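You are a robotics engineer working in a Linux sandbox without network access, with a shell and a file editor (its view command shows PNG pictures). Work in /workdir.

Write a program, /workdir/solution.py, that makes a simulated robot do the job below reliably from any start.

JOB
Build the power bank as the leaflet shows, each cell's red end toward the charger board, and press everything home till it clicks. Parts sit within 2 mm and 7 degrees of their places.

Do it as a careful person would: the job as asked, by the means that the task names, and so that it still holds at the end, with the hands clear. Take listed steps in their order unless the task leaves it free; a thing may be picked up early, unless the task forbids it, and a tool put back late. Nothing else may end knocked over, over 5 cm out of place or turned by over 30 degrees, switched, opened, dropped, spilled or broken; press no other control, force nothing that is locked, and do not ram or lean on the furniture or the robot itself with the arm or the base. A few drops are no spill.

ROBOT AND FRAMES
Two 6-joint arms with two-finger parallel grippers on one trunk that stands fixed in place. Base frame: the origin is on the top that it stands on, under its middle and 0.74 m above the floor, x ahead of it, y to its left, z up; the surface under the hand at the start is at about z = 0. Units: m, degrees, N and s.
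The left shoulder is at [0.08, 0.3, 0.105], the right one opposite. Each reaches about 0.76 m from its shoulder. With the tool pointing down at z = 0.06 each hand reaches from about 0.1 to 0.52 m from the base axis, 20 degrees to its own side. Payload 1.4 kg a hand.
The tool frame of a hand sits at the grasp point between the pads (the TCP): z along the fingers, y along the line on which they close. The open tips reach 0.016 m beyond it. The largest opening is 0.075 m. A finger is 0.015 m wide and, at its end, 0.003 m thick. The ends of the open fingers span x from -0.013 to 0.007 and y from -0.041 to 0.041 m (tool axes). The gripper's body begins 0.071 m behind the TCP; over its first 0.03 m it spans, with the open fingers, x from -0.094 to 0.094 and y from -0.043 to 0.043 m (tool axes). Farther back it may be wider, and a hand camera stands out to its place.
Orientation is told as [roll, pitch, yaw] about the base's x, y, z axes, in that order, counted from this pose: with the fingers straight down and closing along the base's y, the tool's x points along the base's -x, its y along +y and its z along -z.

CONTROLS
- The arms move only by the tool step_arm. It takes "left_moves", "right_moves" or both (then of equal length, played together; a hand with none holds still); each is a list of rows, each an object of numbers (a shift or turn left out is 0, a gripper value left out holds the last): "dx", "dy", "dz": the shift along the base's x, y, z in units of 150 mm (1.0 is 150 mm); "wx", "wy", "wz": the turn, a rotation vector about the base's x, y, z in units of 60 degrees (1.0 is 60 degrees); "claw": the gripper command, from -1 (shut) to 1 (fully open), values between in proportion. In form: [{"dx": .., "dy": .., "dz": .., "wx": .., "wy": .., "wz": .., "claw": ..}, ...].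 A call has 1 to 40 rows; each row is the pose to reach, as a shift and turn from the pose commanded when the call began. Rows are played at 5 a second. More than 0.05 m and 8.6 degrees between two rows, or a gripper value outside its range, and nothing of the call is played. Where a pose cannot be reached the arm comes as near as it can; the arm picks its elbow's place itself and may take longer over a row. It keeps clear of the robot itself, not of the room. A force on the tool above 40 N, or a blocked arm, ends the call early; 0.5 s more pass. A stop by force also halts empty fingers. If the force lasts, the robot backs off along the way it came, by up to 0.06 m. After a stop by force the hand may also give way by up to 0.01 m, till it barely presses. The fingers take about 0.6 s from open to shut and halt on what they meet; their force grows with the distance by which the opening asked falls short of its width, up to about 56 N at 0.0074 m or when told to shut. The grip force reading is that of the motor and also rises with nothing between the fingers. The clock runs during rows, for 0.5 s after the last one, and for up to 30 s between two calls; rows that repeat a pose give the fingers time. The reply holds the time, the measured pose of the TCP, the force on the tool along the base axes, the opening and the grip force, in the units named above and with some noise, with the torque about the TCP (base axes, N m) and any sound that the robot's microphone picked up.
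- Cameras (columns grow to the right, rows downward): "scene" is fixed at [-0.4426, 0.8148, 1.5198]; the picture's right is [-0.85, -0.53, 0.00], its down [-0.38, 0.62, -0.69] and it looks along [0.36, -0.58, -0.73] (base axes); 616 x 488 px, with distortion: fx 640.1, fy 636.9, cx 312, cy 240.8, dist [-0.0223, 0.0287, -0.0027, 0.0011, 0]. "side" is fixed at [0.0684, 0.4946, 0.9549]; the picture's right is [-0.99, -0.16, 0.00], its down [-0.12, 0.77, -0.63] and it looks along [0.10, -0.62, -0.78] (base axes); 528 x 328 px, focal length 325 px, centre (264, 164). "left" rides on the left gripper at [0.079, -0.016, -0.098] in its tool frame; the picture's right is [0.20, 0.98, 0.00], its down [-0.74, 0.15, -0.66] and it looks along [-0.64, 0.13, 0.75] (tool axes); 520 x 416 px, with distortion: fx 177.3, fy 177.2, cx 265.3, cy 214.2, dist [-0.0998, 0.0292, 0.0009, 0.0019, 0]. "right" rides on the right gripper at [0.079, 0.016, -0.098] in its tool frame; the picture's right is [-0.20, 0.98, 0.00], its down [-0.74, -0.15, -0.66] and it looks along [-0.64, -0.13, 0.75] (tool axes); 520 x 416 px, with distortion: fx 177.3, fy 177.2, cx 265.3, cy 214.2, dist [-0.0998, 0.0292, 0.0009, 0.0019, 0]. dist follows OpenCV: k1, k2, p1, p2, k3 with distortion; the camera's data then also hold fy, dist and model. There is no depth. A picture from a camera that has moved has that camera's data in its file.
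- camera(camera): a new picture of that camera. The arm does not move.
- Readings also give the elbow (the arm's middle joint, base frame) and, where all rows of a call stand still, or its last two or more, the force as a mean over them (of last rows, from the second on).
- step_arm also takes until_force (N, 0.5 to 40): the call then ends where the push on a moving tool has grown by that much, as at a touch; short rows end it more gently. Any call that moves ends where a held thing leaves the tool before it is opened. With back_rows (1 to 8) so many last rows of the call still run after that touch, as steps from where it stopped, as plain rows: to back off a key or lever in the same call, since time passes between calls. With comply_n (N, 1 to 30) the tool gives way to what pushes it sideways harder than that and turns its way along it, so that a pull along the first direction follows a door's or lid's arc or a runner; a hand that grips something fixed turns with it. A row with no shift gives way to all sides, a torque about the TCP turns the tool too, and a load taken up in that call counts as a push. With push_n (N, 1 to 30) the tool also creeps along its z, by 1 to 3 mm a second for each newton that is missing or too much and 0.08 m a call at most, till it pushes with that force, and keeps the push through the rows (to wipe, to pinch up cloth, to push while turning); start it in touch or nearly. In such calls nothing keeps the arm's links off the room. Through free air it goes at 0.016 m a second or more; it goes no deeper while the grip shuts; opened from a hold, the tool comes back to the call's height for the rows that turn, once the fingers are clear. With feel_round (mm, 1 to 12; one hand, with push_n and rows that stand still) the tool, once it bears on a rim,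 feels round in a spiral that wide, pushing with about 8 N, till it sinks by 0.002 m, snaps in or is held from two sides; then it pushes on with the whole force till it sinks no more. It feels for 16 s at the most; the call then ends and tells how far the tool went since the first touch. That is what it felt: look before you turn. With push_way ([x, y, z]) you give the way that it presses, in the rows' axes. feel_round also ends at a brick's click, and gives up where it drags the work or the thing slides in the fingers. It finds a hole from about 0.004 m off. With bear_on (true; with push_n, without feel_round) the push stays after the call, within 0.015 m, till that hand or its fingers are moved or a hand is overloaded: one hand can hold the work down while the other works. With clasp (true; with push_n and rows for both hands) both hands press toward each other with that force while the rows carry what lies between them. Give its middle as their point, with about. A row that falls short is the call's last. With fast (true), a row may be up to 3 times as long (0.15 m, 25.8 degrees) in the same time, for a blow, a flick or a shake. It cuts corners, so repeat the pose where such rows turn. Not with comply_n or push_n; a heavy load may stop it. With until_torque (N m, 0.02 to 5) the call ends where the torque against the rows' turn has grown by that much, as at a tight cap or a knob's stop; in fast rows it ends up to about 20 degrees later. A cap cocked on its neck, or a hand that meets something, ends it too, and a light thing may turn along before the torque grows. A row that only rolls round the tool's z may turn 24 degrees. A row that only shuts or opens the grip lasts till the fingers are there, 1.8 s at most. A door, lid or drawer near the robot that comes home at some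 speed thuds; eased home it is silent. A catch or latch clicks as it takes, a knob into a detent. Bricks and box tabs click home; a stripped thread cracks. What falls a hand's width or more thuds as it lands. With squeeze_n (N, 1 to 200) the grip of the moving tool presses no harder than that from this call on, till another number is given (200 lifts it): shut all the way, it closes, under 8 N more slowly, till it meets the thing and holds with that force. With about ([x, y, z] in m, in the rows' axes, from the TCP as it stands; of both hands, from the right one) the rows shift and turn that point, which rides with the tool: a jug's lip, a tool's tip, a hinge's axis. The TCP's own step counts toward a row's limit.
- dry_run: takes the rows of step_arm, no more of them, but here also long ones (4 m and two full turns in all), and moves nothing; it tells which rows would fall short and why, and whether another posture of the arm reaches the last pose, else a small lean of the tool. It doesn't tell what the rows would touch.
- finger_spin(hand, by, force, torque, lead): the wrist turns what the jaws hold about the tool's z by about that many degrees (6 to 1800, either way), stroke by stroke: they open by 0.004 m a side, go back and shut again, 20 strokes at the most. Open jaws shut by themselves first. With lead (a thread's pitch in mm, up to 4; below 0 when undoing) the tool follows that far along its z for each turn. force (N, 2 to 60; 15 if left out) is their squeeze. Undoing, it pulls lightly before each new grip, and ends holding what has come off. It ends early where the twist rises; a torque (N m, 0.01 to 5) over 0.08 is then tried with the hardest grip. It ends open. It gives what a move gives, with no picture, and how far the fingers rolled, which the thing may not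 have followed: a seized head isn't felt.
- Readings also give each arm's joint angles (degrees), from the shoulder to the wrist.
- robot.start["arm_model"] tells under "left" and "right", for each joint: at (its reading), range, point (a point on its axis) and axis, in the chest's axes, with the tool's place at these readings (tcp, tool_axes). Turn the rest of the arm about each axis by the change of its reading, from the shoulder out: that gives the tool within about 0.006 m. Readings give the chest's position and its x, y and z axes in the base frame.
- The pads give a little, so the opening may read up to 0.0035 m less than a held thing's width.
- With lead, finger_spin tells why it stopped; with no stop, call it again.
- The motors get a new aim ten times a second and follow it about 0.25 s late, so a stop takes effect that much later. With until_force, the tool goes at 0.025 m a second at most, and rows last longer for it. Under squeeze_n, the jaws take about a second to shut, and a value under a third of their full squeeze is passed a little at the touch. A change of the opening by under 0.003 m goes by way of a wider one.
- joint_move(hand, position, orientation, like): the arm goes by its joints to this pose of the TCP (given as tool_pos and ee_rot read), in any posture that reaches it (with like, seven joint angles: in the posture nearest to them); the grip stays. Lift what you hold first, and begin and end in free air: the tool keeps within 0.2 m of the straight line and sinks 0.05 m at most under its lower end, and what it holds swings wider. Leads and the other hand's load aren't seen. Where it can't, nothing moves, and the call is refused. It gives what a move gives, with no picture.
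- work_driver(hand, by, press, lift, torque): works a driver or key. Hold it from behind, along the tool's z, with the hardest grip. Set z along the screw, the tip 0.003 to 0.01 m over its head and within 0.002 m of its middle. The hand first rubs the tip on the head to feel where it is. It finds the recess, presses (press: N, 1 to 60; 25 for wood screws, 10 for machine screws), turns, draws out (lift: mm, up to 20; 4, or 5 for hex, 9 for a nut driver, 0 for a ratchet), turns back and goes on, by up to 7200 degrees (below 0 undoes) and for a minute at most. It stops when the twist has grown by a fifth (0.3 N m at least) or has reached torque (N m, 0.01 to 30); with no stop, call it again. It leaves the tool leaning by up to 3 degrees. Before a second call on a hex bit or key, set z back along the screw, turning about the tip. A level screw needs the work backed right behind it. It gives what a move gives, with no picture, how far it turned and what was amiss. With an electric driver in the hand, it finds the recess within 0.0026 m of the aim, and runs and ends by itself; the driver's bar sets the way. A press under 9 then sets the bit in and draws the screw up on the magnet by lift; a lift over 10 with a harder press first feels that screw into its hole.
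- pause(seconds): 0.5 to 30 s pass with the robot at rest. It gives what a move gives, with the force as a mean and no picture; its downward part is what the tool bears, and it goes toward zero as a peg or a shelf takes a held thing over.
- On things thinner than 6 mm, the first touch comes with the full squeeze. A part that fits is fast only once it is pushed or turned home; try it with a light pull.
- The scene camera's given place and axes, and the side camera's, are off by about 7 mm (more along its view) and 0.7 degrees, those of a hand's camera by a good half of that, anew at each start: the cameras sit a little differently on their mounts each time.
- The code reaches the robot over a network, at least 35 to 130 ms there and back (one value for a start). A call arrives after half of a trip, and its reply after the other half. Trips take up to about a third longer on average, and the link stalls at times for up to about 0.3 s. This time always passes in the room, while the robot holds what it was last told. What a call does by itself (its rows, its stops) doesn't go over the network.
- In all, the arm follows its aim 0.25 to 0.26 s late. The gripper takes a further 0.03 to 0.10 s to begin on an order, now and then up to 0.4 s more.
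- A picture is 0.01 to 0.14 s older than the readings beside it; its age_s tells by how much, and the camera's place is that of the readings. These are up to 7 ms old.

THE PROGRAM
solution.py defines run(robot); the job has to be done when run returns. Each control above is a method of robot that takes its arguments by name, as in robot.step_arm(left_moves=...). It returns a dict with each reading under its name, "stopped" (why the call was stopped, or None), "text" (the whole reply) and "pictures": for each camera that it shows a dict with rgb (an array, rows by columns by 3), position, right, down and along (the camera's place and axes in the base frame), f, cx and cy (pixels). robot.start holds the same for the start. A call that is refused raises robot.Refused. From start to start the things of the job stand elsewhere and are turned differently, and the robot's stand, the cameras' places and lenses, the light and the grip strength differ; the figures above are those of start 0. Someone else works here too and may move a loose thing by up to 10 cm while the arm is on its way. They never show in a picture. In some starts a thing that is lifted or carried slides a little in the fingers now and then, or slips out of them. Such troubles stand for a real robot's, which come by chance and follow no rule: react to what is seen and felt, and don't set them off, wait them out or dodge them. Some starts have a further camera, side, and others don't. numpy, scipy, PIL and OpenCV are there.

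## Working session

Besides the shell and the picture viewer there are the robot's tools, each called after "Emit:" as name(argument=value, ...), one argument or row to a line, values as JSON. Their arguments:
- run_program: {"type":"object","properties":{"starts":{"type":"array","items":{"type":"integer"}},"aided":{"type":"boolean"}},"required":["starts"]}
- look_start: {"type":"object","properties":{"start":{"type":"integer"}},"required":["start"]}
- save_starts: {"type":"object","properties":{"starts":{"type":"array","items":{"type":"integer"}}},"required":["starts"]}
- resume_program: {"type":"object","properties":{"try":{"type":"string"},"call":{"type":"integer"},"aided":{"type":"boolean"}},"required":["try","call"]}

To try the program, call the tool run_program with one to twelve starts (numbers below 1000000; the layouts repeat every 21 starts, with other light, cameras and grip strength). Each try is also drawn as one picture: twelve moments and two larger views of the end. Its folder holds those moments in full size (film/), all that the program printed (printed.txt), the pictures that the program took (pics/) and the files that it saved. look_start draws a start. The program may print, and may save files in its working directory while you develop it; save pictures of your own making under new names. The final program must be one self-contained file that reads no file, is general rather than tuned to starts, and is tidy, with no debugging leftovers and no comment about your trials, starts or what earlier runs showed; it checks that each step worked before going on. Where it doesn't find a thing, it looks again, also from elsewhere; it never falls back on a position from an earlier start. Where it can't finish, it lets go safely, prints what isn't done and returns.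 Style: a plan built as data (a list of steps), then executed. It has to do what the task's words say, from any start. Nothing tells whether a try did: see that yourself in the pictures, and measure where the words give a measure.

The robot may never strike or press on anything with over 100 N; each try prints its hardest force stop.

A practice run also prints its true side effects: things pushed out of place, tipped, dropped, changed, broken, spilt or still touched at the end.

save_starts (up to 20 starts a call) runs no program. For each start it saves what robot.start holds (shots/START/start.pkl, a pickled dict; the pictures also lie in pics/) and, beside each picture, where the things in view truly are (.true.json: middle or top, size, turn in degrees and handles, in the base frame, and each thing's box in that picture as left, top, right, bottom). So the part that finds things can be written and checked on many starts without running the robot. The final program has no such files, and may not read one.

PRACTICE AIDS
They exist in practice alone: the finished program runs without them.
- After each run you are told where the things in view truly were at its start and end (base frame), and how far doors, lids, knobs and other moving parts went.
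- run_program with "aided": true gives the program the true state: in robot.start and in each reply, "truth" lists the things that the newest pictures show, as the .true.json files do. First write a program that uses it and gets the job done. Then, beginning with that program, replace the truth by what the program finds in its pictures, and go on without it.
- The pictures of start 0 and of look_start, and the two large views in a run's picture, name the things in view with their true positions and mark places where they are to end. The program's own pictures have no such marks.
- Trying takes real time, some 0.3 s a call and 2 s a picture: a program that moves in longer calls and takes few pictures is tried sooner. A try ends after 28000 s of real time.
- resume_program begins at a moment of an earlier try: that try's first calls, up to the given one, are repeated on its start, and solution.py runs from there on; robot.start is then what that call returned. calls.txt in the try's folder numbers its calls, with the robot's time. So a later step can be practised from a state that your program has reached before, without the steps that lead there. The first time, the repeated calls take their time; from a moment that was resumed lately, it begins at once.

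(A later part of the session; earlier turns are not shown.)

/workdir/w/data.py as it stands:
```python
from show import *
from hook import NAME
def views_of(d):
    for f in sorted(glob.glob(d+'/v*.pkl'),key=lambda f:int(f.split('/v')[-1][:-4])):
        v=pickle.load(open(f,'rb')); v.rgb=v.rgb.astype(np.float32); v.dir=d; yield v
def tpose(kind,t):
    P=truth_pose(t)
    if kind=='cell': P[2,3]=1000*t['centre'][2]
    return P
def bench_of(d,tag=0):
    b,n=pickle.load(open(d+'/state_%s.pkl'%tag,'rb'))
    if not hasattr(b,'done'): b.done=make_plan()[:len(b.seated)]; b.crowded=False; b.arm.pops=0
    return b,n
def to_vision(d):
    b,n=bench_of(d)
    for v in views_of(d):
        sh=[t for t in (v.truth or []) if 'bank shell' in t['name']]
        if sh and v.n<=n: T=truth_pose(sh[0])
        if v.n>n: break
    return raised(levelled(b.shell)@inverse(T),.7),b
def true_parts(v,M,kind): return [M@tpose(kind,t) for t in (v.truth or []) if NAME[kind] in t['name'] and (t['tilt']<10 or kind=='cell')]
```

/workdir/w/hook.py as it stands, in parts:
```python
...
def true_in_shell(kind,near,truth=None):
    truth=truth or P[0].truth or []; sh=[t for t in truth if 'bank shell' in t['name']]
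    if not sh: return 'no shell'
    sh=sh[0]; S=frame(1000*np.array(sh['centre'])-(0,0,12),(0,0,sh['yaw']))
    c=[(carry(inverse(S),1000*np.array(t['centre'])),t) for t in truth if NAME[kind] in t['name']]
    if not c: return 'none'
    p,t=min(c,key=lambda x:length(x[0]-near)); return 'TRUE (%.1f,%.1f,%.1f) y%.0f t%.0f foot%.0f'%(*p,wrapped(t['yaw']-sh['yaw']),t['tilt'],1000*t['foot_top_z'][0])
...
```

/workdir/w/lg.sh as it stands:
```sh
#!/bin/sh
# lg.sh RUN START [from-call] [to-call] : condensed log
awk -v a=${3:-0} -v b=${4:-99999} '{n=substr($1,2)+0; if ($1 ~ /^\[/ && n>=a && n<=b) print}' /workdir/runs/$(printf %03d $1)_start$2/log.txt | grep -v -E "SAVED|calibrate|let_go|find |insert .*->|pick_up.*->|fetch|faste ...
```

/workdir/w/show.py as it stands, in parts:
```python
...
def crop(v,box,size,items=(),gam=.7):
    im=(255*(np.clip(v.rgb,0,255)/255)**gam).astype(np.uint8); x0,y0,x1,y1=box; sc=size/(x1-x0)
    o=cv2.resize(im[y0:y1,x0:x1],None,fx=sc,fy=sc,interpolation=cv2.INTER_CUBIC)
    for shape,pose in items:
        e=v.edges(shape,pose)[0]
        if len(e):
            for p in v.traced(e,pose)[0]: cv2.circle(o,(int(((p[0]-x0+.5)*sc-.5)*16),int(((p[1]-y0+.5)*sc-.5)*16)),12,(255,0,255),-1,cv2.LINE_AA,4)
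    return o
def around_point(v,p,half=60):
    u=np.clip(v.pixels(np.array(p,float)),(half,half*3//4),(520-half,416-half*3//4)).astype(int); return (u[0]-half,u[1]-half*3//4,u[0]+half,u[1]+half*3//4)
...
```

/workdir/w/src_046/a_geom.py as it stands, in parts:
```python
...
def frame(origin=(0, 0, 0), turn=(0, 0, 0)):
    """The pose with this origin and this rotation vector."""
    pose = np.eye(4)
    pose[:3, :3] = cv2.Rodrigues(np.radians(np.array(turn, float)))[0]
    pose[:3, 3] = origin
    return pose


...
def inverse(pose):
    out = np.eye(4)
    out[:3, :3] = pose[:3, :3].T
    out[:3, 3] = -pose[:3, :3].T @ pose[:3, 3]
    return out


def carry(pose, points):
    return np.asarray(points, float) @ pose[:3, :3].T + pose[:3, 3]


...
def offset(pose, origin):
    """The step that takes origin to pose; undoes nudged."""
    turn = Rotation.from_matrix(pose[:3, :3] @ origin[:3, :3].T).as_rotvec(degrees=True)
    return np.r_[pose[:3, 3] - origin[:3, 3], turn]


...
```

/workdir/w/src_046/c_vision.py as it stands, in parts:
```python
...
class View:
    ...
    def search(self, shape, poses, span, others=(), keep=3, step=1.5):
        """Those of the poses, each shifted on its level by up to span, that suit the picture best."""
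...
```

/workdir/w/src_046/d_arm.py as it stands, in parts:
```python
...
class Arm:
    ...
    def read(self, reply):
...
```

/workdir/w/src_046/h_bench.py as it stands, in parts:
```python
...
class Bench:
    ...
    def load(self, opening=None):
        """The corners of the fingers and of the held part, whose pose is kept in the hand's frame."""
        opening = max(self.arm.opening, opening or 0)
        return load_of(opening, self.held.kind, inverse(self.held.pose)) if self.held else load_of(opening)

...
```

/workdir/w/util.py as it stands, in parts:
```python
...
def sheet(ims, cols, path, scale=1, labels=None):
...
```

```bash
cd /workdir; grep STATE runs/046_start99/log.txt | tail -4 | cut -c1-700; grep -n "heard" runs/046_start99/log.txt | cut -c1-60 | tr '\n' ' '; echo; grep STATE runs/046_start85/log.txt | tail -2 | cut -c1-700;  grep -n "heard" runs/046_start85/log.txt | cut -c1-60 | tr '\n' ' '; Z=0 W=200 sh w/lg.sh 46 99 640 680;  sed -n 1,258p src/b_shapes.py | grep -n -i -A8 "strap"
```

```text
[628 926s] STATE left cell of the second row shell [0.287, -0.198, 0.012] -90.0 red(-56,0,12 y0 t0) yellow(14,0,12 y1 t0) black(84,1,12 y0 t0) board(-73,0,13 y0 t0) display(-73,3,17 y-180 t0) cap(-68,-12,20 y-133 t0) cell(49,23,13 y0 t9) cell(-21,0,13 y0 t0) cell(49,-21,13 y0 t130) cell(-21,-22,13 y0 t19) cell(49,1,13 y0 t21) cell(-21,22,13 y0 t0)
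[664 977s] STATE first strap shell [0.287, -0.198, 0.012] -90.0 red(-56,0,12 y0 t0) yellow(14,0,12 y1 t0) black(84,1,12 y0 t0) board(-73,0,13 y0 t0) display(-73,3,17 y-180 t0) cap(-68,-12,20 y-133 t0) cell(49,23,13 y0 t9) cell(-21,0,13 y0 t0) cell(49,-21,13 y0 t130) cell(-21,-22,13 y0 t19) cell(49,1,13 y0 t21) cell(-21,22,13 y0 t0) strap(-21,0,21 y1 t0)
[824 1225s] STATE second strap shell [0.287, -0.198, 0.012] -90.0 red(-56,-1,12 y0 t0) yellow(14,0,12 y1 t0) black(84,1,12 y0 t0) board(-73,0,13 y0 t0) display(-73,3,17 y-180 t0) cap(-68,-12,20 y-133 t0) cell(49,23,13 y1 t9) cell(-21,0,13 y0 t0) cell(49,-21,13 y0 t130) cell(-21,-22,13 y0 t19) cell(49,1,13 y0 t21) cell(-21,22,13 y0 t0) strap(49,2,24 y-13 t5) strap(-21,0,21 y1 t0)
[1011 1523s] STATE lid shell [0.287, -0.198, 0.012] -90.0 red(-55,-1,12 y0 t0) yellow(14,0,12 y1 t0) black(84,0,12 y0 t0) board(-73,-1,13 y0 t0) display(-73,2,17 y-180 t0) cap(-68,-12,20 y-133 t0) cell(49,22,13 y0 t9) cell(-21,0,13 y0 t0) cell(49,-22,13 y0 t130) cell(-21,-22,13 y0 t19) cell(49,0,13 y0 t21) cell(-21,22,13 y0 t0) strap(49,1,23 y-13 t0) strap(-21,0,21 y1 t0) lid(0,0,25 y1 t0)
68:[115 138s]    !! None ['heard: snap'] 124:[164 209s]    !! None ['heard: snap'] 170:[203 263s]    !! None ['heard: snap'] 410:[414 588s]    !! None ['heard: snap'] 462:[457 652s]    !! None ['heard: snap'] 514:[503 735s]    !! None ['heard: snap'] 563:[544 802s]    !! None ['heard: snap'] 612:[584 859s]    !! None ['heard: snap'] 660:[625 924s]    !! None ['heard: snap'] 702:[661 974s]    !! None ['heard: snap'] 753:[705 1034s]    !! None ['heard: snap'] 755:[707 1037s]    !! None ['heard: pop'] 766:[714 1048s]    !! None ['heard: snap'] 768:[716 1051s]    !! None ['heard: pop'] 798:[741 1095s]    !! None ['heard: snap'] 800:[743 1098s]    !! None ['heard: pop']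 808:[748 1108s]    !! None ['heard: snap'] 810:[750 1110s]    !! None ['heard: pop'] 877:[811 1206s]    !! None ['heard: pop'] 889:[821 1222s]    !! None ['heard: snap'] 987:[910 1350s]    !! None ['heard: snap'] 989:[911 1350s]    !! None ['heard: pop'] 1093:[1003 1510s]    !! None ['heard: pop'] 
[798 1243s] STATE second strap shell [0.251, -0.304, 0.012] -90.0 red(-56,-1,12 y0 t0) yellow(14,0,12 y1 t0) black(84,1,12 y0 t0) board(-73,-1,13 y0 t0) display(-73,2,17 y0 t0) cap(-68,-12,20 y-111 t0) cell(49,22,13 y0 t90) cell(-21,21,13 y0 t22) cell(-21,-1,13 y0 t0) cell(-21,-23,13 y1 t135) cell(49,-22,13 y0 t0) cell(49,0,13 y0 t26) strap(-21,-1,21 y0 t0) strap(49,0,21 y1 t0)
[976 1541s] STATE lid shell [0.251, -0.304, 0.012] -90.0 red(-56,-1,12 y0 t0) yellow(14,0,12 y1 t0) black(85,1,12 y0 t0) board(-73,-1,13 y0 t0) display(-73,2,17 y1 t0) cap(-67,-12,20 y-111 t0) cell(49,22,13 y0 t90) cell(-21,22,13 y0 t22) cell(-21,0,13 y0 t0) cell(-21,-22,13 y1 t135) cell(49,-22,13 y0 t0) cell(49,0,13 y0 t26) strap(-21,0,21 y0 t0) strap(49,0,21 y1 t0) lid(0,0,25 y0 t0)
82:[126 158s]    !! None ['heard: snap'] 133:[168 214s]    !! None ['heard: snap'] 180:[218 295s]    !! None ['heard: snap'] 422:[445 654s]    !! None ['heard: snap'] 483:[498 743s]    !! None ['heard: snap'] 535:[544 824s]    !! None ['heard: snap'] 598:[605 933s]    !! None ['heard: snap'] 658:[655 1015s]    !! None ['heard: snap'] 719:[712 1113s]    !! None ['heard: snap'] 761:[752 1172s]    !! None ['heard: snap'] 806:[795 1240s]    !! None ['heard: snap'] 870:[855 1322s]    !! None ['heard: pop'] 886:[870 1347s]    !! None ['heard: snap'] 641 close_in Fit(P(358.8,-578.7,10.3 h-109.3 t0.1) s0.93 v1.00)
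642 make_up P(359.4,-579.3,13.5 h160.7 t25.8) 1.60 err [-0.38 0.94 0.81] F [-0.5 0.4 -0.2]
643 grip 0 15 13.3
644 glide P(359.4,-579.3,25.5 h160.7 t25.8) err [ 0.26 1.15 -3.12] F [ 0.3 -0.4 -1.4]
649 sight_held v649 True s0.94 v0.57) held P(1.3,0.0,3.4 h-90.0 t24.2) EST (-22.7,3.1,45.1) y0 t0 TRUE (-24.0,3.0,45.0) y0 t10 foot40
652 sight_held v652 True s0.90 v0.57) held P(1.3,0.0,3.4 h-90.0 t24.3) EST (-20.7,0.3,30.6) y0 t0 TRUE (-21.0,0.0,30.0) y1 t10 foot25
654 sight_held v654 True s0.94 v0.58) held P(1.4,0.0,3.5 h-90.0 t24.6) EST (-21.1,0.7,24.9) y-0 t0 TRUE (-22.0,1.0,24.0) y0 t10 foot20
655 grip 18.00 18.2
657 seems_placed first strap -> True 
660 push 4 err [ 0.82 -0.12 0.98] F [-1.5 -1. 3.1]
661 !! None ['heard: snap']
661 push 8 err [ 1.3 -0.19 -0.11] F [0.3 0.5 6.7]
663 press first strap (0 0 6) -> True 
663 mend 
664 STATE first strap
664 choose_shell second strap 
670 fused flat(2) (v667 v670) -> (1.56 Fit(P(264.5,-546.5,10.7 h-109.5 t0.0) s0.90 v1.00)) 
670 locate Fit(P(264.5,-546.5,10.7 h-109.5 t0.0) s0.90 v1.00) EST (346.8,-21.0,14.4) y-20 t0 TRUE (348.0,-16.0,13.0) y-19 t0 foot10
673 choose second strap Pick(P(0.3,0.0,3.0 h-90.0 t10.0) y90 w14 o26 ())) 
678 close_in Fit(P(265.2,-546.1,10.6 h-109.5 t0.1) s0.89 v1.00)
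679 make_up P(265.0,-546.4,13.6 h160.5 t10.0) 1.60 err [ 0.05 0.99 -0.67] F [0.6 0.2 0.3]
680 grip 0 15 13.3
238:def strap_shape():
239-    wedges = [Solid([(x, y + w * s, z) for x in (-7, 7) for s in (-1, 1) for w, z in ((1.5, 0), (4.7, 4.4))], 'orange')
240-              for y in (-11, 11)]
241-    return Shape([box((-7, 7), (-34, 34), (4.4, 6), 'orange')] + wedges)
242-
243-
244-def lid_shape():
245-    return Shape([slab(89, 34, (3, 5.4), 4.3, 'blue', step=3), box((-86.5, 86.5), (-31.5, 31.5), (1, 3))],
246-                 rectangle((-81.5, -65.7), (-6.8, 12.4), 5.4, 'gap'))
--
251:    'strap': strap_shape(), 'lid': lid_shape(),
252-    'cap': Shape([rod((0, 0, 0), (0, 0, 15), 4, 'blue')]),
253-    'cell': Shape([rod((-22.5, 0, 0), (32.6, 0, 0), 8.9, 'green'), rod((-31.7, 0, 0), (-22.5, 0, 0), 9, 'red')]),
254-    'red strip': strip_shape('red'), 'yellow strip': strip_shape('yellow'), 'black strip': strip_shape('black'),
255-}
256-LOOKS = {**SHAPES, 'black strip': black_faces()}
257-
258-
```

```bash
cd /workdir; cat w/show.py | head -60; sed -n 175,237p src/b_shapes.py; ls runs/046_start99/ | grep -E "^v(69|82|66)"
```

```text
from dev import *
import glob
def load(run,n):
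    r,s=str(run).split('_') if '_' in str(run) else (run,'*')
    d=glob.glob('/workdir/runs/%03d_start%s'%(int(r),s))[0]; v=pickle.load(open(f'{d}/v{n}.pkl','rb')); v.rgb=v.rgb.astype(np.float32); return v
def crop(v,box,size,items=(),gam=.7):
    im=(255*(np.clip(v.rgb,0,255)/255)**gam).astype(np.uint8); x0,y0,x1,y1=box; sc=size/(x1-x0)
    o=cv2.resize(im[y0:y1,x0:x1],None,fx=sc,fy=sc,interpolation=cv2.INTER_CUBIC)
    for shape,pose in items:
        e=v.edges(shape,pose)[0]
        if len(e):
            for p in v.traced(e,pose)[0]: cv2.circle(o,(int(((p[0]-x0+.5)*sc-.5)*16),int(((p[1]-y0+.5)*sc-.5)*16)),12,(255,0,255),-1,cv2.LINE_AA,4)
    return o
def around_point(v,p,half=60):
    u=np.clip(v.pixels(np.array(p,float)),(half,half*3//4),(520-half,416-half*3//4)).astype(int); return (u[0]-half,u[1]-half*3//4,u[0]+half,u[1]+half*3//4)
if __name__=='__main__':
    # show.py run_start n1,n2 [x0,y0,x1,y1 | @x,y,z,half] [raw|both]
    run=sys.argv[1]; ns=sys.argv[2].split(','); spec=sys.argv[3] if len(sys.argv)>3 else '110,40,410,260'; ims=[];lab=[]
    both=len(sys.argv)>4 and sys.argv[4]=='both'; raw=len(sys.argv)>4 and sys.argv[4]=='raw'
    for n in ns:
        v=load(run,n); last={}
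        if spec[0]=='@': q=list(map(float,spec[1:].split(','))); box=around_point(v,q[:3],int(q[3]))
        else: box=tuple(map(int,spec.split(',')))
        for k,f in v.fits:
            if k not in last or f.support>=last[k].support-.1: last[k]=f
        size=600 if len(ns)*(1+both)<=4 else 420
        if both or raw: ims.append(crop(v,box,size)); lab.append(n)
        if not raw: ims.append(crop(v,box,size,[(SHAPES[k],f.pose) for k,f in last.items() if f.support>.3])); lab.append(n)
    sheet(ims,min(len(ims),2 if size==600 else 3),'/workdir/w/a.png',labels=lab)
GRIPPER = Shape([box((-70, 8), (-62, 62), (-130, -51))])


PLUS_SIGNS = np.array([(x, y, 3.9) for x in (-47, 23.2) for y in (-22.05, 0, 22.05)])


def shell_shape():
    solids = [box((-89, 89), (-34, 34), (0, 3.9)),
              box((-60.5, -58.5), (-32, 32), (0, 15.8))]
    marks = []
    for s in (-1, 1):
        solids += [box((-53, 81), (9.9 * s, 12.1 * s), (0, 10.7)), box((-89, 89), (32 * s, 34 * s), (0, 24)),
                   box((87 * s, 89 * s), (-34, 34), (0, 24))]
        for edge, inward in ((0, -s), (2, s)):
            marks.append(line((s * (89 - edge), -29, 24), (s * (89 - edge), 29, 24), (inward, 0, 0), 'white'))
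            marks += [line((a, s * (34 - edge), 24), (b, s * (34 - edge), 24), (0, inward, 0), 'white', 2.5)
                      for a, b in ((-84, -31), (-11, 39), (59, 84))]
        marks.append(line((s - 59.5, -28, 15.8), (s - 59.5, 28, 15.8), (-s, 0, 0), 'white', 3.5))
        for middle, arm in itertools.product(PLUS_SIGNS, map(direction, range(0, 360, 90))):
            side = s * np.cross(UP, arm)
            marks.append(line(middle + 1.5 * arm + 0.6 * side, middle + 2.5 * arm + 0.6 * side, -side, 'plus'))
    return Shape(solids, marks)


def board_shape():
    sockets = [((-11.3, 2.1), (14.45, 27.3)), ((-11.3, 2.1), (-27.3, -14.45))]
    solids = [box((-11.6, 11.6), (-30, 30), (0, 1.6), 'circuit'),
              rod((5.35, -11.35, 1.6), (5.35, -11.35, 8), 1.6, 'peg', 8, step=1.2)]
    solids += [box(x, y, (1.6, 7.3)) for x, y in sockets]
    for s in (-1, 1):
        solids += [box((7.35 * s, 8.3 * s), (-6.8, 12.8), (1.6, 3.1), 'peg'),
                   box((-7.8, 7.8), (3 + 9.3 * s, 3 + 10.3 * s), (1.6, 3.1), 'peg')]
    return Shape(solids, [edge for x, y in sockets for edge in rectangle(x, y, 7.3, 'silver', 2.5)])


BARS = np.array([(0, y, 15.2) for y in (-5.45, -1.82, 1.82, 5.45)])


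def display_shape():
    bars = [rectangle((-4.55, 4.55), (y - 1.15, y + 1.15), z, 'cyan') for _, y, z in BARS]
    return Shape([box((-7, 7), (-9, 9), (0, 15.2), 'black', step=1.2)], sum(bars, []))


def strip_shape(colour):
    brows = [line((1.5 * s, -30, 17), (1.5 * s, 30, 17), UP, colour, 3) for s in (-1, 1) if colour != 'black']
    return Shape([box((-1.5, 1.5), (-31, 31), (0, 17), colour)], sides=brows)


def black_faces():
    """The black strip's dark faces with their light contacts; the rest of it is as grey as its tray."""
    marks = []
    for x, s in itertools.product((-1.5, 1.5), (-1, 1)):
        marks += [line((x, s, 17), (x, 30 * s, 17), -UP, 'black', 3), line((x, 13 * s, 0), (x, 30 * s, 0), UP, 'black', 3),
                  line((x, 31 * s, 2), (x, 31 * s, 15), (0, -s, 0), 'black', 2.5)]
        marks += [line((x, 6 * s, 8.7 + 1.6 * up), (x, 16 * s, 8.7 + 1.6 * up), up * UP, 'black', 2.5) for up in (-1, 1)]
        for y, angles in ((0, (45, 75)), (22.1, (0, 30, 60, 90, 120, 140))):
            for angle in either_way(angles):
                out = np.roll(direction(angle), 1) * (1, s, 1)
                point, along = np.array((1.2 * x, y * s, 8.7)) + 5 * out, np.cross(out, (1, 0, 0))
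                marks.append(line(point - along, point + along, out, 'black'))
    return Shape([box((-1.5, 1.5), (-31, 31), (0, 17))], sides=marks)


v66.pkl
v664.pkl
v667.pkl
v69.pkl
v690.pkl
v692.pkl
v694.pkl
v697.pkl
v824.pkl
v827.pkl
```

```bash
cd /workdir/w; python show.py 46_99 692,694,697,824 @287,-247,22,70 raw
```

```text
(no output)
```

View /workdir/w/a.png

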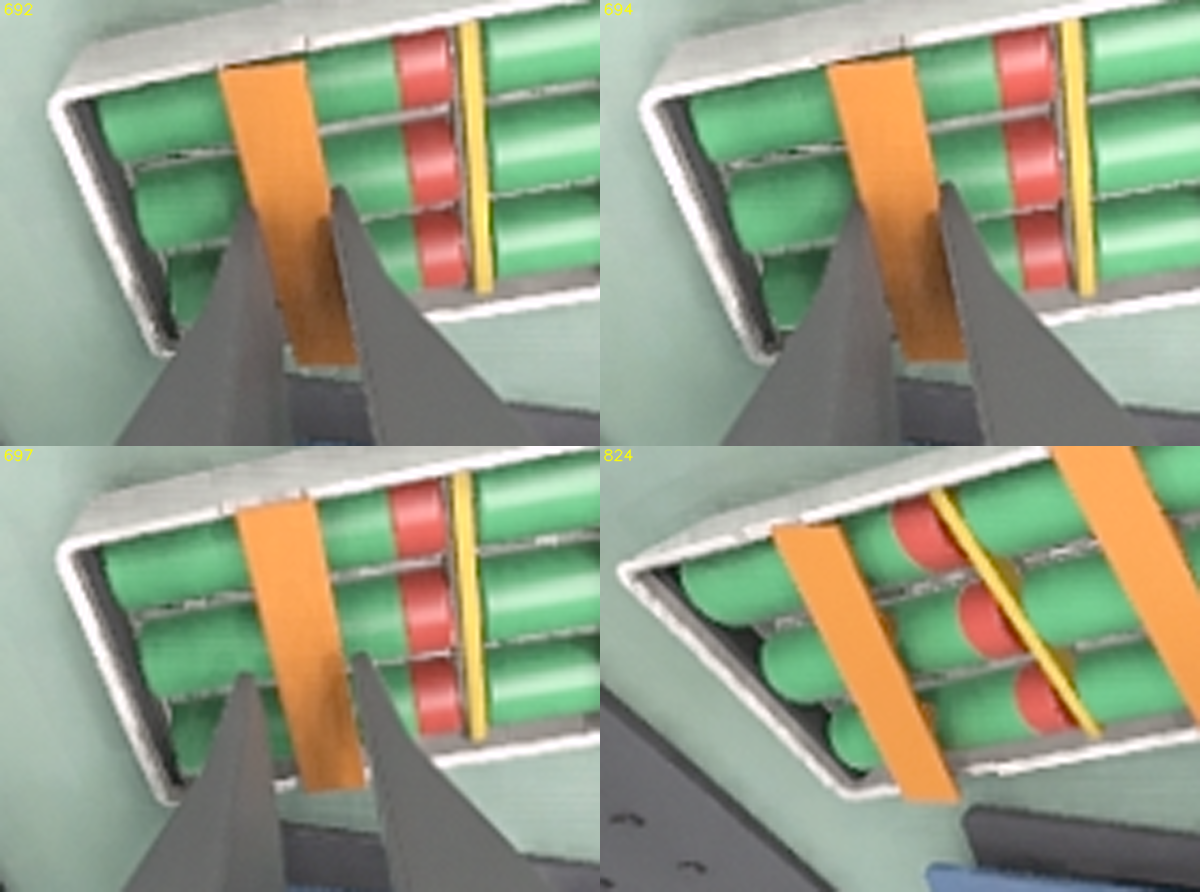

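```bash
cd /workdir/w; cat > t70.py <<'E'
import glob,re,sys
kind=sys.argv[1]
for d in sorted(sum((glob.glob('/workdir/runs/%03d_start*'%int(r)) for r in sys.argv[2:]),[])):
    L=open(d+'/log.txt').read().split('\n'); held=None; pushes=[]; pick=''
    for i,l in enumerate(L):
        if ' choose ' in l and 'Pick' in l: pick=re.search(r't([\d.]+)\) y(\d+) w(\d+)',l[l.index('Pick'):]); pick='t%s w%s'%(pick[1],pick[3]) if pick else ''
        if 'sight_held' in l and 'EST' in l: held=re.sub(r'.*EST','E',l); held=re.sub(r' foot\d+','',held).replace('TRUE','T')
        m=re.search(r'push P\(.*\) ([\d.]+) -> None err \[ *(\S+) +(\S+) +(\S+).*F \[ *(\S+) +(\S+) +([^\] ]+)',l)
        if m: pushes.append((float(m[1]),float(m[4]),float(m[7])))
        if 'heard' in l: pushes.append(re.search(r"heard: ([a-z, ]*)",l)[1])
        m=re.search(r'\] +press (.*?) \((.*?)\) ->',l)
        if m:
            if kind in m[1]:
                P=[p for p in pushes if type(p) is tuple]
                if P: print(d[-11:].replace('start',''),pick,held or '','|',m[2].replace(' ',','),'z %.1f..%.1f F%.0f'%(P[0][1],P[-1][1],P[-1][2]),[p for p in pushes if type(p) is str]); held=None; pick=''
            pushes=[]
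        if 'STATE' in l: pushes=[]
E
python t70.py lid 36 38 39 46 | cut -c1-170
```

```text
(no output)
```

```bash
cd /workdir/w; python t70.py strap 38 39 46 | cut -c1-150 | sed 's/ -> //' | awk 'NR<=75'
```

```text
(no output)
```

```bash
cd /workdir/w; grep -E "push|press " ../runs/046_start99/log.txt | sed -n 20,24p | cut -c1-250
```

```text
[255 341s]   push P(262.0,-152.9,23.4 h-88.8 t0.4) 7  -> None err [-0.85  1.35 -1.13  0.42  0.28 -0.04] F [ 0.7 -1.   3.1]
[257 344s]  press red strip (5 -20 17)  -> True 
[305 416s]   push P(302.8,-216.1,23.1 h-89.0 t0.1) 4  -> None err [-0.4   0.57 -0.73  0.27  0.09 -0.04] F [ 0.5 -0.5  2.6]
[306 418s]   push P(302.8,-216.1,23.1 h-89.0 t0.1) 7  -> None err [-0.62  0.99 -1.13  0.37  0.19 -0.04] F [ 0.2 -0.6  4.9]
[308 420s]  press yellow strip (0 20 17)  -> True 
```

```bash
cd /workdir/w; sed -i "s/L=open(d+'\/log.txt').read().split/L=re.sub(' +',' ',open(d+'\/log.txt').read()).split/" t70.py; python t70.py lid 36 38 39 46 | cut -c1-170;  python t70.py strap 38 39 46 | cut -c1-150 | awk 'NR<=70'
```

```text
039_47 t0.0 w68 E (0.2,0.2,27.1) y0 t0 T (0.0,0.0,27.0) y0 t1 | 0,0,5.40 z 0.0..-2.9 F18 ['snap']
039_54 t0.0 w68 E (1.1,-40.8,44.1) y0 t0 T (1.5,-41.7,42.0) y0 t1 | 0,0,5.40 z 0.9..-1.2 F20 ['snap']
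039_55 t0.0 w68 E (-0.7,0.4,26.7) y-0 t0 T (-0.0,0.0,26.0) y0 t1 | 0,0,5.40 z 0.3..-2.3 F21 ['snap']
46_101 t0.0 w68 E (-0.6,0.7,27.4) y-0 t0 T (0.0,0.0,26.0) y0 t0 | 0,0,5.40 z 0.6..-2.4 F20 ['snap']
46_104 t0.0 w68 E (-0.9,0.1,28.6) y-0 t0 T (0.0,0.0,26.0) y0 t0 | 0,0,5.40 z 2.4..-0.0 F21 ['snap']
046_84 t0.0 w68 E (0.3,-1.3,30.1) y-0 t0 T (0.5,-0.9,28.0) y-1 t0 | 0,0,5.40 z 1.6..-0.4 F22 ['snap']
046_85 t0.0 w68 E (-2.0,-0.4,27.7) y-0 t0 T (-4.0,-1.0,27.0) y1 t1 | 0,0,5.40 z 1.6..-0.7 F22 []
046_85   | -50,0,5.40 z 2.9..0.4 F23 ['pop']
046_85   | 60,0,5.40 z 0.5..-1.9 F19 ['snap']
046_85   | 60,0,5.40 z 0.5..-2.1 F20 []
046_87 t0.0 w68 E (-0.1,-1.1,27.0) y0 t0 T (-0.0,1.0,26.0) y0 t0 | 0,0,5.40 z 0.2..-1.7 F20 ['snap']
046_91 t0.0 w68 E (0.3,-1.5,29.7) y-0 t0 T (0.0,0.0,27.0) y0 t0 | 0,0,5.40 z 3.0..1.0 F23 ['snap']
046_95 t0.0 w68 E (-0.1,0.4,28.5) y-0 t0 T (-2.1,2.3,28.0) y0 t1 | 0,0,5.40 z -0.3..-3.4 F19 ['snap']
046_99 t0.0 w68 E (-0.1,0.6,29.4) y-0 t0 T (-1.0,1.0,29.0) y0 t0 | 0,0,5.40 z 0.6..-1.3 F19 []
046_99   | -50,0,5.40 z 0.5..-1.9 F20 []
046_99   | 60,0,5.40 z 0.4..-1.8 F20 []
046_99   | 0,0,5.40 z 0.5..-1.6 F20 ['snap', 'pop']
046_99   | 60,0,5.40 z 0.2..-1.5 F19 []
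039_47 t10.0 w14 E (-21.3,-0.9,23.6) y0 t0 T (-22.0,-2.0,24.0) y0 t12 | 0,0,6 z 0.3..-0.9 F6 ['snap']
039_47 t0.0 w14 E (49.3,0.8,23.7) y0 t0 T (48.0,0.0,25.0) y1 t9 | 0,0,6 z -0.3..-1.7 F5 ['snap']
039_54 t0.0 w14 E (-22.2,0.0,24.2) y0 t0 T (-21.2,0.3,24.0) y0 t1 | 0,0,6 z 0.3..0.3 F3 ['snap']
039_54 t0.0 w14 E (49.0,0.1,24.6) y0 t0 T (49.5,-0.8,25.0) y0 t1 | 0,0,6 z -0.3..-0.3 F3 ['snap']
039_55 t0.0 w14 E (-20.5,0.5,25.3) y-0 t0 T (-22.1,-0.5,26.0) y0 t1 | 0,0,6 z 0.5..-0.6 F6 ['snap']
039_55 t10.0 w14 E (50.2,1.0,24.2) y-0 t0 T (49.2,0.6,24.0) y0 t9 | 0,0,6 z -0.1..-1.1 F5 ['snap']
039_66 t0.0 w14 E (-21.5,0.8,24.9) y0 t0 T (-23.1,1.2,24.0) y0 t11 | 0,0,6 z 0.3..0.3 F3 ['snap']
039_66 t0.0 w14 E (48.6,1.9,24.2) y-0 t0 T (48.0,1.7,24.0) y-1 t1 | 0,0,6 z 0.6..-0.6 F6 ['snap']
46_101 t15.6 w14 E (-20.8,-0.3,24.0) y-0 t0 T (-22.2,0.1,23.0) y1 t11 | 0,0,6 z -0.1..-0.1 F2 ['snap']
46_101 t10.0 w14 E (49.4,-0.3,23.5) y0 t0 T (47.5,0.4,23.0) y0 t10 | 0,0,6 z 0.4..-0.9 F5 ['snap']
46_104 t0.0 w14 E (-19.5,-0.7,24.7) y180 t0 T (-19.1,-0.7,25.0) y-180 t1 | 0,0,6 z 0.5..-1.4 F19 ['snap']
46_104 t0.0 w14 E (48.7,0.3,24.2) y-180 t0 T (49.1,-1.3,23.0) y179 t1 | 0,0,6 z 0.3..0.3 F1 ['snap']
046_84 t0.0 w14 E (48.4,-1.7,22.5) y-180 t0 T (48.9,-0.7,22.0) y-180 t1 | 0,0,6 z 0.7..-0.6 F6 ['snap']
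046_85 t0.0 w14 E (-21.2,1.3,24.4) y0 t0 T (-21.0,0.0,25.0) y0 t1 | 0,0,6 z 0.0..0.0 F2 ['snap']
046_85 t10.0 w14 E (49.3,-0.6,25.9) y-0 t0 T (49.0,-1.0,26.0) y1 t15 | 0,0,6 z 0.8..-0.2 F7 ['snap']
046_85 t0.0 w68 E (-2.0,-0.4,27.7) y-0 t0 T (-4.0,-1.0,27.0) y1 t1 | 0,-22,6 z 3.0..-0.3 F22 []
046_85   | 0,-22,6 z 3.4..0.3 F23 []
046_87 t0.0 w14 E (-21.3,1.3,24.5) y-0 t0 T (-21.1,1.3,25.0) y-1 t0 | 0,0,6 z 0.2..0.2 F4 ['snap']
046_87 t12.0 w14 E (48.7,0.2,24.2) y0 t0 T (48.1,-2.3,26.0) y-1 t12 | 0,0,6 z 0.2..-0.9 F5 ['snap']
046_90 t0.0 w14 E (-22.0,-0.7,24.5) y180 t0 T (-21.5,-0.5,24.0) y-180 t1 | 0,0,6 z 0.0..-1.2 F6 ['snap']
046_90 t10.0 w14 E (48.7,-0.5,23.9) y180 t0 T (49.2,-0.1,24.0) y-180 t11 | 0,0,6 z 1.0..-1.3 F16 ['snap']
046_91 t10.0 w14 E (49.8,-0.7,24.5) y180 t0 T (50.0,-0.1,25.0) y-180 t13 | 0,0,6 z 0.8..-0.2 F8 ['snap']
046_92 t0.0 w14 E (-21.0,0.9,24.4) y-180 t0 T (-20.9,1.0,24.0) y-180 t6 | 0,0,6 z 0.7..-1.1 F22 []
046_92   | 0,22,6 z 0.9..-1.0 F16 ['snap', 'pop']
046_92   | 0,-22,6 z 0.2..-0.3 F7 ['snap']
046_92 t10.0 w14 E (50.1,-1.5,23.9) y180 t0 T (50.0,-2.0,24.0) y179 t10 | 0,0,6 z 0.1..0.1 F1 ['snap']
046_95 t0.0 w14 E (49.3,0.6,24.8) y0 t0 T (48.4,0.6,25.0) y0 t6 | 0,0,6 z 0.7..-0.8 F6 ['snap']
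046_97 t0.0 w14 E (-21.4,-0.1,23.7) y-0 t0 T (-21.0,0.0,24.0) y0 t4 | 0,0,6 z -0.2..-0.2 F2 ['snap']
046_97 t0.0 w14 E (48.9,-0.2,24.6) y0 t0 T (48.0,-1.0,25.0) y0 t5 | 0,0,6 z 0.8..-0.3 F6 ['snap']
046_99 t25.9 w14 E (-21.1,0.7,24.9) y-0 t0 T (-22.0,1.0,24.0) y0 t10 | 0,0,6 z 1.0..-0.1 F7 ['snap']
046_99 t10.0 w14 E (48.3,1.2,27.0) y-0 t0 T (47.0,2.0,26.0) y0 t11 | 0,0,6 z 0.4..-1.8 F19 ['snap', 'pop']
046_99   | 0,-22,6 z -0.3..-1.8 F16 ['snap', 'pop']
046_99   | 0,-22,6 z -0.6..-2.5 F19 []
046_99 t0.0 w68 E (-0.1,0.6,29.4) y-0 t0 T (-1.0,1.0,29.0) y0 t0 | 0,-22,6 z 3.0..0.8 F20 []
046_99   | 0,-22,6 z 2.9..0.7 F22 []
```

```bash
cd /workdir; for s in 84 87 90 91 92 95 97 101 104; do echo "== $s"; sed -n '/STATE second strap/,$p' runs/046_start$s/log.txt | grep -E "push|heard|sight_held|sight_shell|glide" | tail -16 | grep -E "push|heard" | sed -E 's/ +/ /g; s/.*push P\([^)]*\) ([0-9.]+).*err \[ ?[^ ]+ [^ ]+ ([^ ]+).*F \[ ?[^ ]+ [^ ]+ ([^] ]+).*/\1:\2,\3/; s/.*heard: ([a-z, ]*).*/<\1>/' | tr '\n' ' '; echo; done; Z=0 W=220 sh w/lg.sh 46 85 815 836
```

```text
== 84
4:1.65,4.6 8:1.37,7.7 12:1.09,10.4 16:0.79,14.4 20:0.7,18.5 <snap> 24:-0.38,22.1 
== 87
4:0.16,4. 8:-0.02,7.6 12:-0.21,10.7 16:-0.24,12.8 20:-0.54,17.6 <snap> 24:-1.67,20.5 
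== 90
<snap> 
== 91
4:3.01,5.6 8:2.72,8. 12:2.32,12.1 16:2.12,15.9 20:1.92,19.5 <snap> 24:1.01,23.1 
== 92
<snap> 
== 95
4:-0.32,2.2 8:-0.91,6.5 12:-1.02,9.3 16:-1.39,13.3 20:-1.8,16.3 24:-3.35,18.6 <snap> 
== 97
<snap> 
== 101
4:0.56,3.2 8:0.36,7.9 12:0.27,10.7 16:0.11,13.9 20:-0.19,17.5 <snap> 24:-2.37,19.6 
== 104
4:2.37,5.9 8:2.47,8.2 12:2.17,12.5 16:1.59,15.6 20:1.09,18.2 <snap> 24:-0.,20.7 
819 sight_held v819 True s0.99 v0.48) held P(-0.1,-0.0,2.7 h-0.0 t0.4) EST (-0.4,45.9,42.7) y-1 t1 TRUE (0.0,46.0,41.0) y0 t1 foot38
822 sight_held v822 True s0.96 v0.49) held P(-0.1,-0.0,2.7 h-0.0 t0.4) EST (0.3,-43.4,43.8) y-0 t0 TRUE (0.0,-43.0,43.0) y1 t1 foot40
824 sight_held v824 True s1.00 v0.49) held P(-0.1,-0.0,2.7 h-0.0 t0.3) EST (-0.8,-0.6,33.0) y-0 t0 TRUE (-2.0,-1.0,32.0) y1 t1 foot28
827 sight_held v827 True s1.00 v0.49) held P(-0.0,-0.0,2.7 h-0.0 t0.4) EST (-1.1,-1.3,32.9) y0 t0 TRUE (-2.0,-1.0,32.0) y1 t1 foot28
829 settle P(252.9,-299.9,33.1 h-89.2 t0.3) err [-0.07 0.06 0.68] F [ 1.1 0.5 -1. ]
830 sight_held v830 True s1.00 v0.48) held P(-0.0,-0.0,2.7 h-0.0 t0.4) EST (-0.7,-0.8,33.7) y0 t0 TRUE (-1.0,-1.0,33.0) y1 t1 foot29
832 sight_held v832 True s1.00 v0.49) held P(-0.1,-0.0,2.7 h-0.0 t0.4) EST (-0.3,-0.5,32.1) y-0 t0 TRUE (-1.0,-1.0,31.0) y0 t1 foot28
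834 sight_held v834 True s1.00 v0.49) held P(-0.1,-0.0,2.8 h-0.0 t0.3) EST (-2.0,-0.4,27.7) y-0 t0 TRUE (-4.0,-1.0,27.0) y1 t1 foot23
835 grip 72.00 72.4
836 glide P(252.9,-299.9,36.0 h-89.2 t0.2) err [-0.77 0.87 -0.22] F [-1. 0.8 -1.7]
```

```bash
cd /workdir; awk '{n=substr($1,2)+0; if (n>=817 && n<=835) print}' runs/046_start85/log.txt | grep -E "glide|settle|sight_shell" | sed -E 's/ +/ /g' | cut -c1-200; awk '{n=substr($1,2)+0; if (n>=686 && n<=696) print}' runs/046_start99/log.txt | grep -E "glide|settle|sight_shell" | sed -E 's/ +/ /g' | cut -c1-200
```

```text
[819 1264s] sight_shell v819 -> True Fit(P(252.9,-300.0,0.3 h-89.0 t0.3) s0.93 v0.32)
[822 1267s] sight_shell v822 -> True Fit(P(253.0,-299.8,0.6 h-89.3 t0.0) s1.00 v0.22)
[823 1272s] glide P(252.9,-299.9,33.1 h-89.2 t0.2) None shake=1 -> None err [-0.14 -0.14 -0.37 0.24 0.08 -0.15] F [ 0.8 0. -0.4]
[823 1272s] settle P(252.9,-299.9,33.1 h-89.2 t0.2) within=0.50 -> None err [-0.14 -0.14 -0.37 0.24 0.08 -0.15] F [ 0.8 0. -0.4]
[826 1278s] settle P(252.9,-299.9,33.1 h-89.2 t0.2) within=0.50 -> None err [-0.86 0.2 -0.41 0.1 0.07 0.05] F [0.1 0.1 0.5]
[829 1284s] settle P(252.9,-299.9,33.1 h-89.2 t0.3) within=0.50 -> None err [-0.07 0.06 0.68 0.01 0.07 0.15] F [ 1.1 0.5 -1. ]
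[831 1287s] settle P(252.9,-299.8,33.1 h-89.2 t0.3) within=0.50 -> None err [ 0.17 -0.16 -0.93 -0.07 -0.03 -0.25] F [ 0. 0.2 -0.9]
[833 1290s] glide P(252.9,-299.9,27.2 h-89.2 t0.2) pace=4 shake=0.60 -> None err [ 0.01 1.34 0.57 0.16 -0.11 -0.15] F [-0.2 0.6 0.5]
[686 1005s] sight_shell v686 -> True Fit(P(280.9,-197.0,0.5 h-89.4 t0.3) s0.97 v0.79)
[687 1009s] glide P(281.3,-246.2,30.1 h-179.4 t0.7) None shake=1 -> None err [-0.18 0.14 0.15 -0.02 0.01 0.23] F [-0.4 0.6 0. ]
[687 1009s] settle P(281.3,-246.2,30.1 h-179.4 t0.7) within=0.50 -> None err [-0.18 0.14 0.15 -0.02 0.01 0.23] F [-0.4 0.6 0. ]
[688 1009s] sight_shell v688 -> True Fit(P(281.3,-197.8,0.4 h-89.5 t0.1) s0.93 v0.72)
[689 1012s] settle P(281.5,-246.8,30.1 h-179.5 t0.7) within=0.50 -> None err [ 0.1 -0.03 -0.05 -0.11 -0.01 -0.11] F [ 0. -0.2 -0.4]
[690 1012s] sight_shell v690 -> True Fit(P(281.2,-198.1,0.5 h-89.5 t0.1) s0.95 v0.72)
[691 1015s] settle P(281.5,-247.2,30.2 h-179.5 t0.6) within=0.50 -> None err [-0.13 0.05 -0.13 -0.13 0.06 -0.03] F [ 0.3 -0.9 -0.5]
[692 1015s] sight_shell v692 -> True Fit(P(281.3,-197.6,0.7 h-89.5 t0.2) s0.98 v0.72)
[693 1018s] glide P(281.5,-246.6,24.9 h-179.5 t0.7) pace=4 shake=0.60 -> None err [ 1.55 0.39 1.47 0.07 -0.24 -0.1 ] F [ 0.3 0.8 -0.1]
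[696 1021s] glide P(281.7,-246.6,36.1 h-179.5 t0.7) -> None err [ 0.86 0.37 0.88 -0.02 -0.14 0. ] F [ 1.2 -0.4 -0.3]
```

```bash
cd /workdir/w; for s in 92 104 90; do grep -E "seems_placed (first|second) strap|STATE (first|second) strap" ../runs/046_start$s/log.txt | cut -c1-50; done; cat t64.py | head -20
```

```text
[767 1144s]  seems_placed first strap  -> True 
[778 1159s]  seems_placed first strap  -> True 
[796 1190s] STATE first strap shell [0.261, -0.318
[833 1245s]  seems_placed second strap  -> True 
[839 1254s] STATE second strap shell [0.261, -0.31
[848 1329s]  seems_placed first strap  -> True 
[860 1347s] STATE first strap shell [0.221, -0.228
[892 1389s]  seems_placed second strap  -> True 
[898 1398s] STATE second strap shell [0.22, -0.228
[717 1084s]  seems_placed first strap  -> True 
[724 1094s] STATE first strap shell [0.217, -0.15,
[757 1142s]  seems_placed second strap  -> True 
[767 1155s] STATE second strap shell [0.217, -0.15
from data import *
import sys
d='/workdir/runs/'+sys.argv[1]; a,b=int(sys.argv[2]),int(sys.argv[3])
import hook
last=None
for v in views_of(d):
    if a<=v.n<=b and v.truth:
        hook.P[0]=type('x',(),{'truth':v.truth})()
        r=hook.report(None)
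        if r!=last: print(v.n,r)
        last=r
```

```bash
cd /workdir/w; cat > t71.py <<'E'
from data import *
import hook
ims=[];lab=[]
for run,n,x in (('46_92',767,-21),('46_92',778,-21),('46_104',848,-21),('46_90',757,49),('46_99',697,49),('46_92',833,49)):
    v=load(run,n); sh=[f for k,f in v.fits if k=='shell']; st=[f for k,f in v.fits if k=='strap'][-1]; S=max(sh,key=merit).pose
    hook.P[0]=type('x',(),{'truth':v.truth})()
    print(run,n,offset(inverse(S)@st.pose,frame((x,0,17.7))),round(st.support,2),hook.true_in_shell('strap',(x,0,21)))
    ims.append(crop(v,around_point(v,carry(S,(x,0,22)),55),420)); lab.append(run+' %d'%n)
sheet(ims,3,'/workdir/w/a.png',labels=lab)
E
python t71.py
```

```text
46_92 767 [ 1.4  -0.37  0.41  0.46  1.17  0.15] 1.0 TRUE (-18.7,0.5,22.0) y-180 t4 foot19
46_92 778 [ 1.41  0.06 -0.01  0.27  2.09  0.27] 1.0 TRUE (-18.9,1.5,22.0) y-180 t2 foot18
46_104 848 [ 1.13 -0.38  0.38  0.32  1.69 -0.26] 1.0 TRUE (-19.1,-0.7,22.0) y-180 t4 foot19
46_90 757 [ 1.5  -0.39  0.2   0.32  1.63 -0.14] 1.0 TRUE (50.6,-0.5,22.0) y179 t4 foot19
46_99 697 [-1.31 -0.3  -0.41 -0.69 -1.41 -0.28] 1.0 TRUE (47.0,2.0,22.0) y0 t4 foot19
46_92 833 [-0.47 -0.57  1.01  1.62  1.67 -1.17] 1.0 TRUE (48.7,-1.2,22.0) y179 t0 foot19
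```

View /workdir/w/a.png

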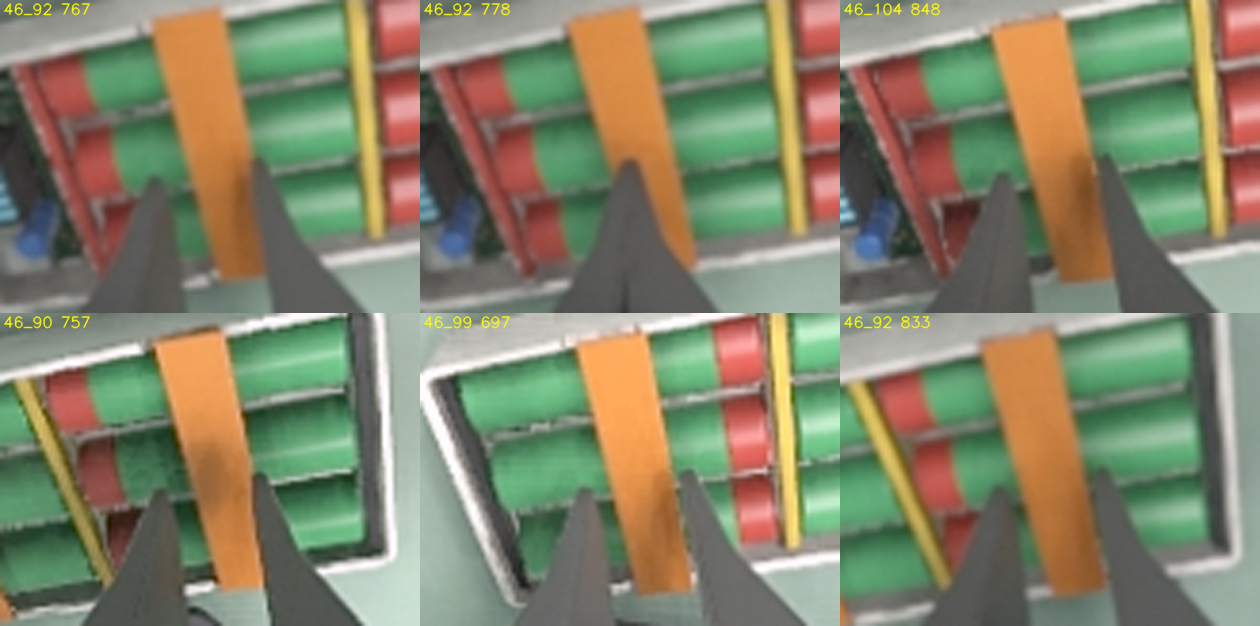

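```bash
cd /workdir/w; python show.py 46_99 667,670 @264,-546,12,60 raw; cp a.png b.png; ls ../runs/046_start99/v67*; python - <<'E'
from data import *
ims=[crop(v,around_point(v,(264,-546,12),h),420) for v,h in ((load('46_99',667),45),(load('46_99',670),45),(load('46_99',678),70))]
sheet(ims,3,'/workdir/w/a.png',labels=['a','b','c'])
E
```

```text
../runs/046_start99/v670.pkl
../runs/046_start99/v678.pkl
```

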